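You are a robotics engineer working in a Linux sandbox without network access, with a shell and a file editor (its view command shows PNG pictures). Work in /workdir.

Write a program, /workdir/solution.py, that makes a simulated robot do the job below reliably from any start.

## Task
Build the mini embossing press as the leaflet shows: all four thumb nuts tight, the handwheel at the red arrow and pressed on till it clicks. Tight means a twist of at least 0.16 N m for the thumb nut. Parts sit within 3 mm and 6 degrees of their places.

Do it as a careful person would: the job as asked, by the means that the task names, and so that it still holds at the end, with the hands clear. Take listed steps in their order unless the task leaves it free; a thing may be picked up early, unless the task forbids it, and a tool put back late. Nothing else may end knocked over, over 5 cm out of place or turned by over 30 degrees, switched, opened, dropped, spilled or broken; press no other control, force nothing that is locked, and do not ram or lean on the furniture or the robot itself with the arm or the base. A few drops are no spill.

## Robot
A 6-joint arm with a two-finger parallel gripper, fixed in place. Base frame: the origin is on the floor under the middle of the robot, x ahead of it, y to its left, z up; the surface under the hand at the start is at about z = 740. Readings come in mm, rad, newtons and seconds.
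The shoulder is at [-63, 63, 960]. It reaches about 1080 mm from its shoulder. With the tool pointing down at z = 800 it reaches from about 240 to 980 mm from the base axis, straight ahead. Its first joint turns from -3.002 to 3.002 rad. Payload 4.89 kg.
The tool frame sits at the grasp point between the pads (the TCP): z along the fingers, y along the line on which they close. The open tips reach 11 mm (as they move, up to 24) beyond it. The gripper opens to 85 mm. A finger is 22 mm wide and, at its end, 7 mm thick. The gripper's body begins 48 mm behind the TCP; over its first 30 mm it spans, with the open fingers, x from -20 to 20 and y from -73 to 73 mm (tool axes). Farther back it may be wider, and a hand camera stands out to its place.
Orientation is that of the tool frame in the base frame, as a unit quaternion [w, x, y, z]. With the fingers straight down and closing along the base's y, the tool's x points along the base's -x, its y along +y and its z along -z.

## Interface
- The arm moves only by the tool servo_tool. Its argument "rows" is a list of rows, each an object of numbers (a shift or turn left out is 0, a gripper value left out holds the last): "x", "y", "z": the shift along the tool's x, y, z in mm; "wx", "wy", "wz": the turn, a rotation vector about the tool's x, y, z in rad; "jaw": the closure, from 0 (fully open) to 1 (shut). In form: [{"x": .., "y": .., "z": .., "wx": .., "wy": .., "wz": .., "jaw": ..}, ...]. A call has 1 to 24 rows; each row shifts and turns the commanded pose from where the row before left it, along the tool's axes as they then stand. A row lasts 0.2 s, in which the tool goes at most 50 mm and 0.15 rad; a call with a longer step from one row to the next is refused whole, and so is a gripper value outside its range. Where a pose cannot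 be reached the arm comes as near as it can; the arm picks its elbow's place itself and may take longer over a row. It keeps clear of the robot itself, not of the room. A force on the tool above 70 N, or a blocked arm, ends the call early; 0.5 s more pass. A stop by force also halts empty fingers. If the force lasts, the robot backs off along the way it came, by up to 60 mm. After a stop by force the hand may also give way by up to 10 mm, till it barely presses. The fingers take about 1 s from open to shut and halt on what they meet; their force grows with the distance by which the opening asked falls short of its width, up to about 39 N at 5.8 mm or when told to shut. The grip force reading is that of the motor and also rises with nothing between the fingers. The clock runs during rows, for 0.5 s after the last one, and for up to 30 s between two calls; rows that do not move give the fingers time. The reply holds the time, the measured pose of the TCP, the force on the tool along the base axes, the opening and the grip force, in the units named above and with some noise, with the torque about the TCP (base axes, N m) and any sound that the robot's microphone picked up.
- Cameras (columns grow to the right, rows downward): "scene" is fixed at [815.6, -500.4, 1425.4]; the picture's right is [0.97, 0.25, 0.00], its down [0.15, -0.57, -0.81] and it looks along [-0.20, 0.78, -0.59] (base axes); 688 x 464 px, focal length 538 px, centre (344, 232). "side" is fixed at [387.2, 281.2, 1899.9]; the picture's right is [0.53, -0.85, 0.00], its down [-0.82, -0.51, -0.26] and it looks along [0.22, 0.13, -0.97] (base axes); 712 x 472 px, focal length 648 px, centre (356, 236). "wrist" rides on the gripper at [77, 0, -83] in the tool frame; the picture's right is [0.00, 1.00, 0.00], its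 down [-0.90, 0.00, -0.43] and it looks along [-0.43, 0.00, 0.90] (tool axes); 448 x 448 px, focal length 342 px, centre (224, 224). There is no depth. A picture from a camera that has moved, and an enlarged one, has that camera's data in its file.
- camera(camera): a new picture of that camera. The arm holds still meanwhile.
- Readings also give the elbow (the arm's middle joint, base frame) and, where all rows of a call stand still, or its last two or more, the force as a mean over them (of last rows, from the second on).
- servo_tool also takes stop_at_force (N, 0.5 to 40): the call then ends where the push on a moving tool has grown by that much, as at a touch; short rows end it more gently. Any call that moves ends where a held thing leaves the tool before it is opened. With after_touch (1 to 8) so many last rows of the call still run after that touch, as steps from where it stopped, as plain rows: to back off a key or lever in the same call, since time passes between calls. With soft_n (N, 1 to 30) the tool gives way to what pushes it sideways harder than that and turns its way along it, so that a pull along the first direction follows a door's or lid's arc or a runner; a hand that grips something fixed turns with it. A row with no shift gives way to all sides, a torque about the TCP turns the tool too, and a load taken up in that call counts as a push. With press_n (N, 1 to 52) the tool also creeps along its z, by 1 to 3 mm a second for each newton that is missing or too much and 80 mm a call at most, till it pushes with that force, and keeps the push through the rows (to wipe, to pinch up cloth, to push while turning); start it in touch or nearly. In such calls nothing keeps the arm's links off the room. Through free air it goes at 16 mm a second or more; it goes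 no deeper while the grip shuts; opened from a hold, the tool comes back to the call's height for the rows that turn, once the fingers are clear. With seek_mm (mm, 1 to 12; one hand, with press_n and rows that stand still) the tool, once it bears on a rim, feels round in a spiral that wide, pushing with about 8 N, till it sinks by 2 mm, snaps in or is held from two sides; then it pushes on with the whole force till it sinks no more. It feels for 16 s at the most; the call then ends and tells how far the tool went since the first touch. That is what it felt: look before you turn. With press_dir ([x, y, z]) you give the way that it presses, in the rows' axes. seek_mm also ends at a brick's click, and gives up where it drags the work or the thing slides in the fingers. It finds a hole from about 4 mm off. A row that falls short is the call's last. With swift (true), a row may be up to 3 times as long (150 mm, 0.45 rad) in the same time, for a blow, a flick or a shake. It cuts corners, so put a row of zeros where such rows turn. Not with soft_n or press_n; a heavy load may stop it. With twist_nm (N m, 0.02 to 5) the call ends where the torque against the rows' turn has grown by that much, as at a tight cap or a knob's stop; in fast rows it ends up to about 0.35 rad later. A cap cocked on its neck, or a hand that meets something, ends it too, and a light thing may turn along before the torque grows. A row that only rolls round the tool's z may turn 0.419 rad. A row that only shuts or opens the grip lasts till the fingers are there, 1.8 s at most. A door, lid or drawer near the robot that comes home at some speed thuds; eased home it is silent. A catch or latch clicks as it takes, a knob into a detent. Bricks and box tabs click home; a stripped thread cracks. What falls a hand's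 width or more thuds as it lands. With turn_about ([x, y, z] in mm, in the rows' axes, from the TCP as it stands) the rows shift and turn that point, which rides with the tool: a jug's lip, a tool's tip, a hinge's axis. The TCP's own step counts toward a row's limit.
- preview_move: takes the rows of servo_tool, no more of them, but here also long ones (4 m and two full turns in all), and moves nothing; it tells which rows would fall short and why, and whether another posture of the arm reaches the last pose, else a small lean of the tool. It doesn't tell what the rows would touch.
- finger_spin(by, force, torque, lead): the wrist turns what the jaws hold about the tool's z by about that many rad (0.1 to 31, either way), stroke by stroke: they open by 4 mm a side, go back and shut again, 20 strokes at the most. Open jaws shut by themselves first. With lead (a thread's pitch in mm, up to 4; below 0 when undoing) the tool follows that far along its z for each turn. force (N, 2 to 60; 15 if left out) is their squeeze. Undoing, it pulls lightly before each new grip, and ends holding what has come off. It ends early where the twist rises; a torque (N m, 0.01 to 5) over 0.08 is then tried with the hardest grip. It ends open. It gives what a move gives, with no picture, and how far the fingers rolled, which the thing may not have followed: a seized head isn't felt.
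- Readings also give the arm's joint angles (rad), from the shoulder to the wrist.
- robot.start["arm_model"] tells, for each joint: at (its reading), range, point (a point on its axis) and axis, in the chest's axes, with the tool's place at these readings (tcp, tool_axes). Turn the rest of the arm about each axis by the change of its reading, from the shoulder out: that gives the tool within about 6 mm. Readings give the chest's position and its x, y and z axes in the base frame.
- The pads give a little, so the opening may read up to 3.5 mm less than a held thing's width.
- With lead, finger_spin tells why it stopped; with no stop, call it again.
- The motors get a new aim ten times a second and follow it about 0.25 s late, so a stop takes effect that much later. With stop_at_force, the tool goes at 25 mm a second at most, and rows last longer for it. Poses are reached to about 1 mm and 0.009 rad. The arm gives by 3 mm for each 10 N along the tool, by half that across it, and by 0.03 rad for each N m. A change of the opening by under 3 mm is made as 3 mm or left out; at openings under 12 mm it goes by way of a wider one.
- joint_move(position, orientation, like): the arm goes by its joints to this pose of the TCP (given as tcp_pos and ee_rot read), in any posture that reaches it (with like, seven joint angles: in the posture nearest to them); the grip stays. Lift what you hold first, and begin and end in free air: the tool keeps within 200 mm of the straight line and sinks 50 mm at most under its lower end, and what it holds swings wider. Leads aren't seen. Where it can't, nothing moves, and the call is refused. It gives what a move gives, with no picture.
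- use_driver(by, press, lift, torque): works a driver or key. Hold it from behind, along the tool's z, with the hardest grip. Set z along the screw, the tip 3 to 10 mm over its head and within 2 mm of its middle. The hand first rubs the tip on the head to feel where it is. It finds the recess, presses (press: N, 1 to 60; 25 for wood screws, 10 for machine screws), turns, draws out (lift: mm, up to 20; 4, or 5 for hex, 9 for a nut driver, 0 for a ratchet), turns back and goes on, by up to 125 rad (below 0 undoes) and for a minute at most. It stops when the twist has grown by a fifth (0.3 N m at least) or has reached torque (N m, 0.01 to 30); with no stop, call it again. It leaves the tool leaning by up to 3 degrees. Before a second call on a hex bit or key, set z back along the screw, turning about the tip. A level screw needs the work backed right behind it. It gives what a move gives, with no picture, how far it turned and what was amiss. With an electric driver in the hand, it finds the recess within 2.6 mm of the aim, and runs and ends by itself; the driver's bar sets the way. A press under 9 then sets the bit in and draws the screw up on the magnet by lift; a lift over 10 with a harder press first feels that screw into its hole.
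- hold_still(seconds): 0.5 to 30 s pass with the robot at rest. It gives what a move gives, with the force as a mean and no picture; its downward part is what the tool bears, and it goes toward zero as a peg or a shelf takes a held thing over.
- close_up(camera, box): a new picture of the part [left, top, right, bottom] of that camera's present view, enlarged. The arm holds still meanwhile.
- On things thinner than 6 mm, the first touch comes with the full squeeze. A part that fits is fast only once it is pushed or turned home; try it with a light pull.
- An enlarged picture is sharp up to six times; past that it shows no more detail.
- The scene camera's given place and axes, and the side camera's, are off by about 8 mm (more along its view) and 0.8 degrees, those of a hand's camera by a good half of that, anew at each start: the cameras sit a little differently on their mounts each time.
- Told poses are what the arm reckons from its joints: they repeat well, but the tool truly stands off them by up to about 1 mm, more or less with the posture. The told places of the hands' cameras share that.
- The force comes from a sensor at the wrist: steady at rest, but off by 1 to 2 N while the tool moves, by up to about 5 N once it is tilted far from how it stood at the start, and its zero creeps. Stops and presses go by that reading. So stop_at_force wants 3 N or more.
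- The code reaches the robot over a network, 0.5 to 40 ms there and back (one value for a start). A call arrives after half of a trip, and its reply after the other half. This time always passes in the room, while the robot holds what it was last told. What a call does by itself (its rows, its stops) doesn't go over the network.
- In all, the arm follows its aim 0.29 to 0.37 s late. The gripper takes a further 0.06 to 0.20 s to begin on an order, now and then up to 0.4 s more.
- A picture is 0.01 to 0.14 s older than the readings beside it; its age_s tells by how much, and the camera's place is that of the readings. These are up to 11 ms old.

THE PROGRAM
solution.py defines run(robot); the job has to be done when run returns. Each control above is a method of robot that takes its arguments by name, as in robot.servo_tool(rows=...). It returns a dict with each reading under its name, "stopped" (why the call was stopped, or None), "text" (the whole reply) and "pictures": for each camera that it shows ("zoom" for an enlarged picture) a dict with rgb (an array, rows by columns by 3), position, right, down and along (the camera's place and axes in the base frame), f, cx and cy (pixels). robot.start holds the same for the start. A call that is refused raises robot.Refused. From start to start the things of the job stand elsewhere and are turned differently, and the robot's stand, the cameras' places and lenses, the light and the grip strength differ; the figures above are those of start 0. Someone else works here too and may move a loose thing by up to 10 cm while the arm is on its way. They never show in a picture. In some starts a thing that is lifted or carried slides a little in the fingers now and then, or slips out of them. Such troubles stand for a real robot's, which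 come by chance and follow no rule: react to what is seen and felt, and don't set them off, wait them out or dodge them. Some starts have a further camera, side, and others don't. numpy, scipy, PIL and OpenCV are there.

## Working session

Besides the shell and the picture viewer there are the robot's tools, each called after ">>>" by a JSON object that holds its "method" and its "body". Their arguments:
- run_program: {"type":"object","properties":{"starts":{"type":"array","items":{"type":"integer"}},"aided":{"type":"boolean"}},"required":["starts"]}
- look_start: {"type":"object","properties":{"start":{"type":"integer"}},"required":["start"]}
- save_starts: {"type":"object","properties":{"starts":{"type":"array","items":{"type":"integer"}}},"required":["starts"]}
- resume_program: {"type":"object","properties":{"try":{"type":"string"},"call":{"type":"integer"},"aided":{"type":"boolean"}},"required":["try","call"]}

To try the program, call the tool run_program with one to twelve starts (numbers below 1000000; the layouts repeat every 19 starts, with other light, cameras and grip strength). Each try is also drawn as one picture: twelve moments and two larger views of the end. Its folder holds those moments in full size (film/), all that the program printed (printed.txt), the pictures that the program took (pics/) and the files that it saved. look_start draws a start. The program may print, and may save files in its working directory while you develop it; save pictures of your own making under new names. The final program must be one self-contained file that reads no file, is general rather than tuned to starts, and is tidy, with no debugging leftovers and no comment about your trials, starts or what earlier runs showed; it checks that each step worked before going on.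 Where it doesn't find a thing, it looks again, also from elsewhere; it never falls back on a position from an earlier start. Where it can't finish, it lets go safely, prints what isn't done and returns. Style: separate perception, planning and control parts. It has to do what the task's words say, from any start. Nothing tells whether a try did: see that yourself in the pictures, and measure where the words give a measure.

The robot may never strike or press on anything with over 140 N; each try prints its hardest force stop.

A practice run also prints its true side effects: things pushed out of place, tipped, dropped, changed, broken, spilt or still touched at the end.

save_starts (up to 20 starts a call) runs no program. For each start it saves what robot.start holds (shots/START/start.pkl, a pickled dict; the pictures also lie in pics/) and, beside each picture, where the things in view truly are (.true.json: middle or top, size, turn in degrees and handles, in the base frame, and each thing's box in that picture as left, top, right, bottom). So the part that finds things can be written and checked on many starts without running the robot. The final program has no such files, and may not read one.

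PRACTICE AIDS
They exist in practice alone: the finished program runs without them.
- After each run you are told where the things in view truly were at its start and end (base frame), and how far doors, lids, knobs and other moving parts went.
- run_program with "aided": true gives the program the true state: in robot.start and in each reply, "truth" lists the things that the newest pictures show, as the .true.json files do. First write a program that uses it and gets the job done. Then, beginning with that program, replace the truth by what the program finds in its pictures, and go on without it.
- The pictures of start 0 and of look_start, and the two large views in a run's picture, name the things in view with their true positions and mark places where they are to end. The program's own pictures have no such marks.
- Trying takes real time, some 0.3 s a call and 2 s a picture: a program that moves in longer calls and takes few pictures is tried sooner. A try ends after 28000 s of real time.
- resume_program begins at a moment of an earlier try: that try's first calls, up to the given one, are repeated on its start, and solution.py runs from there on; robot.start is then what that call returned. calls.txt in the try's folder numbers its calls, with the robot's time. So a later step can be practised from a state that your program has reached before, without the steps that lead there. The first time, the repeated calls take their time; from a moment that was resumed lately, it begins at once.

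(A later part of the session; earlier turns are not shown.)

>>> {"method": "run_program", "body": {"starts": [35,36,100,101,102,103,104,105]}}

```text
start 35: the program ran to its end; ended at 1803 s after 649 calls; force stops 0; side effects: none; picture: runs/027_start35/film.png
truly, at the start (base frame, mm): press base middle [671.0, 423.0, 801.0], turned -125.0 degrees; foot bearing middle [433.0, 455.0, 765.0], turned -153.0 degrees; foot bearing middle [525.0, 531.0, 765.0], turned 59.0 degrees; double bearing middle [331.0, 440.0, 765.0], turned 92.0 degrees; double bearing middle [593.0, 614.0, 757.0], turned -24.0 degrees; bearing cap middle [387.0, 360.0, 757.0], turned -1.0 degrees; bearing cap middle [494.0, 638.0, 755.0], turned 175.0 degrees; long drive roller middle [683.0, 48.0, 763.0], turned 44.0 degrees; short idle roller middle [714.0, 99.0, 763.0], turned 44.0 degrees; feed table middle [772.0, 306.0, 779.0], turned -114.0 degrees; feed table middle [949.0, 165.0, 779.0], turned -114.0 degrees; handle plate middle [739.0, 179.0, 776.0], turned -46.0 degrees; thumb nut middle [249.0, 451.0, 752.0], turned 144.0 degrees; thumb nut middle [303.0, 571.0, 755.0], turned -135.0 degrees; thumb nut middle [355.0, 658.0, 755.0], turned 148.0 degrees; thumb nut middle [411.0, 675.0, 755.0], turned 150.0 degrees
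truly, at the end (base frame, mm): press base middle [671.0, 423.0, 801.0], turned -125.0 degrees; foot bearing middle [709.0, 478.0, 773.0], turned -125.0 degrees; foot bearing middle [633.0, 369.0, 773.0], turned 55.0 degrees; double bearing middle [710.0, 478.0, 807.0], turned 55.0 degrees; double bearing middle [633.0, 369.0, 807.0], turned -125.0 degrees; bearing cap middle [633.0, 369.0, 833.0], turned 55.0 degrees; bearing cap middle [709.0, 478.0, 833.0], turned -125.0 degrees; long drive roller middle [663.0, 412.0, 789.0], turned 145.0 degrees; short idle roller middle [671.0, 423.0, 823.0], turned 145.0 degrees; feed table middle [708.0, 398.0, 787.0], turned -125.0 degrees; feed table middle [634.0, 449.0, 787.0], turned -125.0 degrees; handle plate middle [671.0, 424.0, 860.0], turned -125.0 degrees; thumb nut middle [655.0, 354.0, 856.0], turned -91.0 degrees; thumb nut middle [731.0, 462.0, 856.0], turned 146.0 degrees; thumb nut middle [611.0, 385.0, 856.0], turned 175.0 degrees; thumb nut middle [687.0, 493.0, 856.0], turned -122.0 degrees
Setback: dropped for the test.
Setback: the double bearing is not where it was.
Setback: dropped for the test.
Setback: dropped for the test.
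Setback: dropped for the test.
The press is built.
real s 1655 cpu 159 calls 649 pictures 216

start 36: the program ran to its end; ended at 1968 s after 757 calls; force stops 0; side effects: none; picture: runs/027_start36/film.png
truly, at the start (base frame, mm): press base middle [706.0, 397.0, 801.0], turned -44.0 degrees; foot bearing middle [438.0, 385.0, 765.0], turned -45.0 degrees; foot bearing middle [614.0, 499.0, 763.0], turned -107.0 degrees; double bearing middle [407.0, 479.0, 765.0], turned 170.0 degrees; double bearing middle [576.0, 570.0, 762.0], turned -28.0 degrees; bearing cap middle [382.0, 328.0, 755.0], turned 25.0 degrees; bearing cap middle [517.0, 682.0, 749.0], turned 112.0 degrees; long drive roller middle [738.0, 10.0, 763.0], turned 45.0 degrees; short idle roller middle [768.0, 61.0, 763.0], turned 45.0 degrees; feed table middle [803.0, 271.0, 779.0], turned -53.0 degrees; feed table middle [992.0, 185.0, 775.0], turned -1.0 degrees; handle plate middle [792.0, 141.0, 776.0], turned -45.0 degrees; thumb nut middle [296.0, 477.0, 755.0], turned 158.0 degrees; thumb nut middle [313.0, 548.0, 755.0], turned -23.0 degrees; thumb nut middle [402.0, 577.0, 755.0], turned -156.0 degrees; thumb nut middle [429.0, 626.0, 755.0], turned -135.0 degrees
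truly, at the end (base frame, mm): press base middle [704.0, 397.0, 801.0], turned -144.0 degrees; foot bearing middle [758.0, 436.0, 773.0], turned -144.0 degrees; foot bearing middle [650.0, 358.0, 773.0], turned -144.0 degrees; double bearing middle [758.0, 436.0, 807.0], turned -144.0 degrees; double bearing middle [651.0, 357.0, 807.0], turned -143.0 degrees; bearing cap middle [757.0, 436.0, 833.0], turned 37.0 degrees; bearing cap middle [651.0, 357.0, 833.0], turned 36.0 degrees; long drive roller middle [693.0, 389.0, 789.0], turned 126.0 degrees; short idle roller middle [705.0, 397.0, 823.0], turned 126.0 degrees; feed table middle [677.0, 433.0, 787.0], turned -144.0 degrees; feed table middle [731.0, 361.0, 787.0], turned 36.0 degrees; handle plate middle [705.0, 397.0, 860.0], turned -144.0 degrees; thumb nut middle [667.0, 336.0, 856.0], turned -136.0 degrees; thumb nut middle [741.0, 458.0, 856.0], turned -24.0 degrees; thumb nut middle [635.0, 380.0, 856.0], turned -91.0 degrees; thumb nut middle [773.0, 414.0, 856.0], turned -45.0 degrees
Setback: dropped for the test.
Setback: no short idle roller is in sight.
Setback: the part slipped out of the fingers.
Setback: dropped for the test.
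Setback: the thumb nut is not where it was.
Setback: dropped for the test.
Setback: dropped for the test.
The press is built.
real s 1761 cpu 237 calls 757 pictures 257

start 100: the program ran to its end; ended at 435 s after 206 calls; force stops 0; side effects: none; picture: runs/027_start100/film.png
truly, at the start (base frame, mm): press base middle [561.0, 458.0, 801.0], turned 12.0 degrees; foot bearing middle [395.0, 599.0, 765.0], turned -140.0 degrees; foot bearing middle [477.0, 626.0, 765.0], turned -62.0 degrees; double bearing middle [264.0, 503.0, 765.0], turned -67.0 degrees; double bearing middle [417.0, 732.0, 749.0], turned -123.0 degrees; bearing cap middle [167.0, 525.0, 749.0], turned -144.0 degrees; bearing cap middle [344.0, 672.0, 757.0], turned -45.0 degrees; long drive roller middle [617.0, 110.0, 763.0], turned 46.0 degrees; short idle roller middle [645.0, 162.0, 763.0], turned 46.0 degrees; feed table middle [749.0, 323.0, 779.0], turned 48.0 degrees; feed table middle [911.0, 333.0, 771.0], turned -141.0 degrees; handle plate middle [667.0, 243.0, 776.0], turned -44.0 degrees; thumb nut middle [187.0, 597.0, 755.0], turned -135.0 degrees; thumb nut middle [202.0, 648.0, 755.0], turned 166.0 degrees; thumb nut middle [277.0, 687.0, 755.0], turned -135.0 degrees; thumb nut middle [327.0, 764.0, 755.0], turned 19.0 degrees
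truly, at the end (base frame, mm): press base middle [561.0, 459.0, 801.0], turned -118.0 degrees; foot bearing middle [530.0, 400.0, 773.0], turned -118.0 degrees; foot bearing middle [582.0, 473.0, 772.0], turned 152.0 degrees; double bearing middle [264.0, 503.0, 765.0], turned -67.0 degrees; double bearing middle [417.0, 732.0, 749.0], turned -123.0 degrees; bearing cap middle [167.0, 525.0, 749.0], turned -144.0 degrees; bearing cap middle [344.0, 672.0, 757.0], turned -45.0 degrees; long drive roller middle [617.0, 110.0, 763.0], turned 46.0 degrees; short idle roller middle [645.0, 162.0, 763.0], turned 46.0 degrees; feed table middle [749.0, 323.0, 779.0], turned 48.0 degrees; feed table middle [911.0, 333.0, 771.0], turned -141.0 degrees; handle plate middle [667.0, 243.0, 776.0], turned -44.0 degrees; thumb nut middle [187.0, 597.0, 755.0], turned -135.0 degrees; thumb nut middle [202.0, 648.0, 755.0], turned 166.0 degrees; thumb nut middle [277.0, 687.0, 755.0], turned -135.0 degrees; thumb nut middle [327.0, 764.0, 755.0], turned 19.0 degrees
Setback: the part slipped out of the fingers.
Setback: dropped for the test.
Setback: there is no way to take the foot bearing.
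Setback: there is no way to take the foot bearing.
Setback: there is no way to take the foot bearing.
Setback: there is no way to take the foot bearing.
Setback: there is no way to take the foot bearing.
Setback: there is no way to take the foot bearing.
Setback: there is no way to take the foot bearing.
Stopped: the foot bearing could not be fitted. Not done: 1 x foot bearing, 1 x long drive roller, 2 x feed table, 2 x double bearing, 1 x short idle roller, 2 x bearing cap, 1 x handle plate, 4 x thumb nut, 1 x handwheel
real s 539 cpu 162 calls 206 pictures 85

start 101: the program ran to its end; ended at 913 s after 475 calls; force stops 0; side effects: none; picture: runs/027_start101/film.png
truly, at the start (base frame, mm): press base middle [714.0, 414.0, 801.0], turned -52.0 degrees; foot bearing middle [475.0, 399.0, 765.0], turned -94.0 degrees; foot bearing middle [568.0, 503.0, 765.0], turned 21.0 degrees; double bearing middle [416.0, 483.0, 765.0], turned 21.0 degrees; double bearing middle [522.0, 629.0, 762.0], turned -40.0 degrees; bearing cap middle [381.0, 313.0, 749.0], turned -63.0 degrees; bearing cap middle [497.0, 697.0, 749.0], turned 150.0 degrees; long drive roller middle [716.0, 39.0, 763.0], turned 41.0 degrees; short idle roller middle [749.0, 88.0, 763.0], turned 41.0 degrees; feed table middle [849.0, 253.0, 779.0], turned -49.0 degrees; feed table middle [1051.0, 193.0, 771.0], turned -157.0 degrees; handle plate middle [779.0, 166.0, 776.0], turned -49.0 degrees; thumb nut middle [288.0, 469.0, 755.0], turned -23.0 degrees; thumb nut middle [338.0, 536.0, 755.0], turned -135.0 degrees; thumb nut middle [383.0, 581.0, 755.0], turned -135.0 degrees; thumb nut middle [429.0, 626.0, 755.0], turned -135.0 degrees
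truly, at the end (base frame, mm): press base middle [660.0, 380.0, 801.0], turned -128.0 degrees; foot bearing middle [702.0, 432.0, 773.0], turned -129.0 degrees; foot bearing middle [618.0, 328.0, 773.0], turned 51.0 degrees; double bearing middle [416.0, 483.0, 765.0], turned 21.0 degrees; double bearing middle [522.0, 629.0, 762.0], turned -40.0 degrees; bearing cap middle [381.0, 313.0, 749.0], turned -63.0 degrees; bearing cap middle [497.0, 697.0, 749.0], turned 150.0 degrees; long drive roller middle [652.0, 369.0, 789.0], turned 141.0 degrees; short idle roller middle [749.0, 88.0, 763.0], turned 41.0 degrees; feed table middle [625.0, 408.0, 787.0], turned -128.0 degrees; feed table middle [1044.0, 34.0, 762.0], turned -161.0 degrees; handle plate middle [779.0, 166.0, 776.0], turned -49.0 degrees; thumb nut middle [288.0, 469.0, 755.0], turned -24.0 degrees; thumb nut middle [338.0, 536.0, 755.0], turned -135.0 degrees; thumb nut middle [383.0, 581.0, 755.0], turned -135.0 degrees; thumb nut middle [429.0, 626.0, 755.0], turned -135.0 degrees
ed out of the fingers.
Setback: the base is not where it was.
Setback: the base is not where it was.
Setback: the base is not where it was.
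Setback: dropped for the test.
Setback: the fingers met something on the way to the foot bearing.
Setback: the fingers met something on the way to the foot bearing.
Setback: the part slipped out of the fingers.
Setback: dropped for the test.
Setback: the part slipped out of the fingers.
Setback: there is no way to take the feed table.
Setback: there is no way to take the feed table.
Setback: there is no way to take the feed table.
Setback: there is no way to take the feed table.
Setback: there is no way to take the feed table.
Setback: there is no way to take the feed table.
Stopped: the feed table could not be fitted. Not done: 1 x feed table, 2 x double bearing, 1 x short idle roller, 2 x bearing cap, 1 x handle plate, 4 x thumb nut, 1 x handwheel
real s 871 cpu 236 calls 475 pictures 169

start 102: the program ran to its end; ended at 2109 s after 966 calls; force stops 0; side effects: none; picture: runs/027_start102/film.png
truly, at the start (base frame, mm): press base middle [759.0, 468.0, 801.0], turned 46.0 degrees; foot bearing middle [462.0, 436.0, 765.0], turned 31.0 degrees; foot bearing middle [623.0, 632.0, 757.0], turned -154.0 degrees; double bearing middle [466.0, 527.0, 765.0], turned 54.0 degrees; double bearing middle [518.0, 602.0, 765.0], turned 135.0 degrees; bearing cap middle [370.0, 403.0, 755.0], turned -36.0 degrees; bearing cap middle [571.0, 567.0, 757.0], turned -22.0 degrees; long drive roller middle [744.0, 82.0, 763.0], turned 47.0 degrees; short idle roller middle [771.0, 134.0, 763.0], turned 47.0 degrees; feed table middle [853.0, 310.0, 779.0], turned -43.0 degrees; feed table middle [995.0, 271.0, 775.0], turned 87.0 degrees; handle plate middle [792.0, 216.0, 776.0], turned -43.0 degrees; thumb nut middle [293.0, 561.0, 755.0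], turned -135.0 degrees; thumb nut middle [338.0, 607.0, 755.0], turned -135.0 degrees; thumb nut middle [383.0, 652.0, 755.0], turned -135.0 degrees; thumb nut middle [495.0, 748.0, 747.0], turned 108.0 degrees
truly, at the end (base frame, mm): press base middle [734.0, 457.0, 801.0], turned -144.0 degrees; foot bearing middle [788.0, 496.0, 773.0], turned 36.0 degrees; foot bearing middle [680.0, 418.0, 773.0], turned -144.0 degrees; double bearing middle [788.0, 495.0, 807.0], turned 36.0 degrees; double bearing middle [680.0, 419.0, 807.0], turned 37.0 degrees; bearing cap middle [787.0, 495.0, 833.0], turned -144.0 degrees; bearing cap middle [681.0, 418.0, 833.0], turned -143.0 degrees; long drive roller middle [722.0, 449.0, 789.0], turned 126.0 degrees; short idle roller middle [734.0, 457.0, 823.0], turned 126.0 degrees; feed table middle [760.0, 421.0, 787.0], turned -144.0 degrees; feed table middle [703.0, 490.0, 793.0], turned 36.0 degrees; handle plate middle [733.0, 457.0, 860.0], turned -144.0 degrees; thumb nut middle [293.0, 561.0, 755.0], turned -135.0 degrees; thumb nut middle [508.0, 585.0, 755.0], turned 84.0 degrees; thumb nut middle [803.0, 474.0, 856.0], turned -46.0 degrees; thumb nut middle [696.0, 397.0, 856.0], turned 156.0 degrees
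Setback: dropped for the test.
Setback: dropped for the test.
Setback: the part slipped out of the fingers.
Stopped: the thumb nut could not be fitted. Not done: 2 x thumb nut, 1 x handwheel
real s 1737 cpu 330 calls 966 pictures 302

start 103: the program ran to its end; ended at 2489 s after 1019 calls; force stops 0; side effects: none; picture: runs/027_start103/film.png
truly, at the start (base frame, mm): press base middle [661.0, 443.0, 801.0], turned -16.0 degrees; foot bearing middle [375.0, 425.0, 765.0], turned 159.0 degrees; foot bearing middle [503.0, 613.0, 765.0], turned 133.0 degrees; double bearing middle [405.0, 507.0, 765.0], turned 23.0 degrees; double bearing middle [611.0, 625.0, 761.0], turned 160.0 degrees; bearing cap middle [317.0, 469.0, 756.0], turned 81.0 degrees; bearing cap middle [483.0, 739.0, 753.0], turned 80.0 degrees; long drive roller middle [723.0, 69.0, 763.0], turned 44.0 degrees; short idle roller middle [753.0, 119.0, 763.0], turned 44.0 degrees; feed table middle [862.0, 281.0, 779.0], turned -143.0 degrees; feed table middle [1024.0, 300.0, 771.0], turned 115.0 degrees; handle plate middle [779.0, 199.0, 776.0], turned -46.0 degrees; thumb nut middle [248.0, 544.0, 755.0], turned -103.0 degrees; thumb nut middle [338.0, 607.0, 755.0], turned -135.0 degrees; thumb nut middle [382.0, 627.0, 755.0], turned -144.0 degrees; thumb nut middle [434.0, 653.0, 755.0], turned -163.0 degrees
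truly, at the end (base frame, mm): press base middle [659.0, 443.0, 801.0], turned -126.0 degrees; foot bearing middle [699.0, 497.0, 773.0], turned -126.0 degrees; foot bearing middle [621.0, 390.0, 773.0], turned -126.0 degrees; double bearing middle [620.0, 389.0, 807.0], turned 54.0 degrees; double bearing middle [699.0, 497.0, 807.0], turned 54.0 degrees; bearing cap middle [698.0, 497.0, 833.0], turned 54.0 degrees; bearing cap middle [620.0, 390.0, 833.0], turned 54.0 degrees; long drive roller middle [651.0, 432.0, 789.0], turned 144.0 degrees; short idle roller middle [660.0, 444.0, 823.0], turned 144.0 degrees; feed table middle [696.0, 417.0, 787.0], turned -126.0 degrees; feed table middle [623.0, 469.0, 787.0], turned -126.0 degrees; handle plate middle [660.0, 444.0, 860.0], turned -126.0 degrees; thumb nut middle [643.0, 374.0, 856.0], turned -24.0 degrees; thumb nut middle [720.0, 481.0, 856.0], turned -154.0 degrees; thumb nut middle [599.0, 405.0, 856.0], turned -70.0 degrees; thumb nut middle [676.0, 512.0, 856.0], turned -91.0 degrees
Setback: dropped for the test.
Setback: the part slipped out of the fingers.
Setback: the feed table does not sit as it should.
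Setback: dropped for the test.
Setback: the part slipped out of the fingers.
Setback: the part slipped out of the fingers.
Setback: the double bearing is not where it was.
Setback: the part slipped out of the fingers.
Setback: the part slipped out of the fingers.
Setback: the thumb nut is not where it was.
Setback: dropped for the test.
Setback: the part slipped out of the fingers.
Setback: the part slipped out of the fingers.
Setback: the part slipped out of the fingers.
Setback: dropped for the test.
The press is built.
real s 2155 cpu 365 calls 1019 pictures 345

start 104: the program ran to its end; ended at 1928 s after 932 calls; force stops 0; side effects: none; picture: runs/027_start104/film.png
truly, at the start (base frame, mm): press base middle [762.0, 565.0, 801.0], turned -40.0 degrees; foot bearing middle [433.0, 534.0, 765.0], turned -34.0 degrees; foot bearing middle [642.0, 736.0, 757.0], turned 55.0 degrees; double bearing middle [431.0, 604.0, 765.0], turned -45.0 degrees; double bearing middle [556.0, 864.0, 757.0], turned 8.0 degrees; bearing cap middle [401.0, 653.0, 757.0], turned 98.0 degrees; bearing cap middle [485.0, 743.0, 757.0], turned -45.0 degrees; long drive roller middle [750.0, 190.0, 763.0], turned 45.0 degrees; short idle roller middle [780.0, 241.0, 763.0], turned 45.0 degrees; feed table middle [869.0, 413.0, 779.0], turned -45.0 degrees; feed table middle [1033.0, 320.0, 777.0], turned -157.0 degrees; handle plate middle [805.0, 321.0, 776.0], turned -45.0 degrees; thumb nut middle [273.0, 642.0, 749.0], turned -174.0 degrees; thumb nut middle [373.0, 713.0, 755.0], turned -135.0 degrees; thumb nut middle [420.0, 745.0, 755.0], turned 163.0 degrees; thumb nut middle [464.0, 803.0, 755.0], turned -135.0 degrees
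truly, at the end (base frame, mm): press base middle [677.0, 529.0, 801.0], turned -130.0 degrees; foot bearing middle [719.0, 580.0, 773.0], turned -130.0 degrees; foot bearing middle [634.0, 479.0, 773.0], turned 50.0 degrees; double bearing middle [719.0, 581.0, 807.0], turned -130.0 degrees; double bearing middle [634.0, 479.0, 807.0], turned 50.0 degrees; bearing cap middle [401.0, 653.0, 757.0], turned 98.0 degrees; bearing cap middle [485.0, 743.0, 757.0], turned -45.0 degrees; long drive roller middle [668.0, 519.0, 789.0], turned 140.0 degrees; short idle roller middle [727.0, 475.0, 818.0], turned -145.0 degrees; feed table middle [643.0, 558.0, 787.0], turned -130.0 degrees; feed table middle [713.0, 499.0, 788.0], turned -130.0 degrees; handle plate middle [804.0, 321.0, 776.0], turned -45.0 degrees; thumb nut middle [273.0, 642.0, 749.0], turned -174.0 degrees; thumb nut middle [373.0, 713.0, 755.0], turned -135.0 degrees; thumb nut middle [420.0, 745.0, 755.0], turned 163.0 degrees; thumb nut middle [464.0, 803.0, 755.0], turned -135.0 degrees
Setback: there is no free route.
Setback: the part slipped out of the fingers.
Setback: the part slipped out of the fingers.
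Setback: dropped for the test.
Setback: dropped for the test.
Setback: dropped for the test.
Setback: dropped for the test.
Setback: the short idle roller is not where it was.
Setback: no short idle roller is in sight.
Setback: the short idle roller is not where it was.
Setback: no short idle roller is in sight.
Setback: no short idle roller is in sight.
Setback: no short idle roller is in sight.
Setback: the short idle roller is not where it was.
Setback: the short idle roller is not where it was.
Setback: the short idle roller is not where it was.
Setback: the short idle roller is not where it was.
Stopped: the short idle roller could not be fitted. Not done: 1 x short idle roller, 2 x bearing cap, 1 x handle plate, 4 x thumb nut, 1 x handwheel
real s 1663 cpu 613 calls 932 pictures 373

start 105: the program ran to its end; ended at 1673 s after 850 calls; force stops 0; side effects: none; picture: runs/027_start105/film.png
truly, at the start (base frame, mm): press base middle [631.0, 412.0, 801.0], turned -130.0 degrees; foot bearing middle [339.0, 363.0, 763.0], turned 83.0 degrees; foot bearing middle [527.0, 524.0, 765.0], turned 50.0 degrees; double bearing middle [357.0, 518.0, 765.0], turned -13.0 degrees; double bearing middle [476.0, 676.0, 762.0], turned -59.0 degrees; bearing cap middle [394.0, 425.0, 757.0], turned 101.0 degrees; bearing cap middle [534.0, 632.0, 749.0], turned -179.0 degrees; long drive roller middle [667.0, 54.0, 763.0], turned 41.0 degrees; short idle roller middle [700.0, 103.0, 763.0], turned 41.0 degrees; feed table middle [799.0, 269.0, 779.0], turned -49.0 degrees; feed table middle [944.0, 310.0, 771.0], turned -51.0 degrees; handle plate middle [729.0, 181.0, 776.0], turned -49.0 degrees; thumb nut middle [200.0, 508.0, 751.0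], turned -44.0 degrees; thumb nut middle [292.0, 579.0, 755.0], turned -134.0 degrees; thumb nut middle [329.0, 609.0, 755.0], turned -47.0 degrees; thumb nut middle [386.0, 647.0, 755.0], turned 26.0 degrees
truly, at the end (base frame, mm): press base middle [631.0, 412.0, 801.0], turned -130.0 degrees; foot bearing middle [674.0, 463.0, 773.0], turned 50.0 degrees; foot bearing middle [589.0, 362.0, 773.0], turned 50.0 degrees; double bearing middle [589.0, 362.0, 807.0], turned -130.0 degrees; double bearing middle [674.0, 462.0, 807.0], turned -130.0 degrees; bearing cap middle [674.0, 462.0, 833.0], turned 50.0 degrees; bearing cap middle [590.0, 362.0, 833.0], turned 50.0 degrees; long drive roller middle [622.0, 401.0, 789.0], turned 140.0 degrees; short idle roller middle [632.0, 412.0, 823.0], turned 140.0 degrees; feed table middle [595.0, 439.0, 793.0], turned -131.0 degrees; feed table middle [665.0, 383.0, 787.0], turned -129.0 degrees; handle plate middle [257.0, 752.0, 758.0], turned -144.0 degrees; thumb nut middle [199.0, 508.0, 751.0], turned -44.0 degrees; thumb nut middle [292.0, 579.0, 755.0], turned -134.0 degrees; thumb nut middle [329.0, 609.0, 755.0], turned -47.0 degrees; thumb nut middle [386.0, 647.0, 755.0], turned 26.0 degrees
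Setback: dropped for the test.
Setback: the feed table is not where it was.
Setback: dropped for the test.
Setback: dropped for the test.
Setback: dropped for the test.
Setback: the handle plate does not go on.
Setback: the handle plate does not go on.
Setback: the handle plate does not go on.
Setback: the press is not where it was.
Setback: the press is not where it was.
Setback: the press is not where it was.
Setback: the press is not where it was.
Setback: the press is not where it was.
Setback: the press is not where it was.
Stopped: the handle plate could not be fitted. Not done: 1 x handle plate, 4 x thumb nut, 1 x handwheel
real s 1506 cpu 250 calls 850 pictures 307
```

```bash
cd /workdir && ls && wc -l src/* && cat sm.sh && cat build.py && ls runs | tail -20
```

```text
B.npy
__pycache__
build.py
collect.py
dev.py
dims.py
e1.py
e2.py
ed.py
he0.npy
meas.py
mkexp.py
mont.py
old
pics
pr.sh
runs
shots
showlog.py
sm.sh
solution.py
src
start0
t1.py
t10.py
t11.py
t12.py
t13.py
t14.py
t15.py
t16.py
t17.py
t18.py
t19.py
t2.py
t20.py
t21.py
t22.py
t23.py
t24.py
t25.py
t26.py
t27.py
t28.py
t29.py
t3.py
t30.py
t31.py
t32.py
t33.py
t34.py
t35.py
t36.py
t37.py
t38.py
t4.py
t5.py
t6.py
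t7.py
t8.py
t9.py
tail_dev.py
v
xl2.py
xlib.py
    80 src/00_head.py
   274 src/10_shapes.py
   114 src/12_kinds.py
   174 src/20_views.py
   133 src/22_fit.py
   302 src/24_find.py
   156 src/26_world.py
    66 src/40_kin.py
   354 src/42_plan.py
   114 src/50_arm.py
   513 src/60_job.py
  2280 total
#!/bin/bash
# sm.sh run : the unusual lines of a trace
for d in /workdir/runs/$1*; do echo "== $(basename $d)"; awk '
{n=""; if (match($0,/^\[[0-9]+\]/)) n=substr($0,2,RLENGTH-2)}
/ tilt .* (fit|put) /{last=$0; if ($0 ~ / put /) print; next}
/SNAP|== |width|F[0-9]|changed by as much|it sank and bears|twist at the wrist|calibrated|found 16/{next}
/recheck|hold \[|base \[/ && !/sits/{s=$NF+0; if (s<0.6) print; next}
/sits/{for(i=1;i<=NF;i++) if ($i=="base") s=$(i-1)+0; if (s<0.6) print; next}
/slide short/{if (prev ~ /slide short/ && $4+0>2.5) print; prev=$0; next}
/spin/{next}
/left the tool/{print last; sub(/stopped in /,""); sub(/: the held thing.*measured one/," SLIP"); print; next}
{print}
{prev=""}' $d/trace.txt | sed 's/  */ /g' | cut -c1-130 | uniq | head -${2:-40}; done
import glob,sys,re
parts=[open(f).read().strip('\n') for f in sorted(glob.glob('/workdir/src/[0-9]*.py'))]
text='\n\n\n'.join(parts)+'\n'
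if 'final' in sys.argv:
    text=re.sub(r'\n\n\ndef trace\(.*?print\(\*words\)','',text,flags=re.S)
    text='\n'.join(l for l in text.split('\n') if not l.lstrip().startswith('trace('))
else:
    text+=open('/workdir/tail_dev.py').read()+''.join(a+'\n' for a in sys.argv[1:])
compile(text,'solution.py','exec')
open('/workdir/solution.py','w').write(text);print(len(text.split('\n')),'lines')
025_start32
025_start37
026_start20
026_start25
026_start26
026_start27
026_start30
026_start31
026_start33
026_start34
026_start35
026_start36
027_start100
027_start101
027_start102
027_start103
027_start104
027_start105
027_start35
027_start36
```

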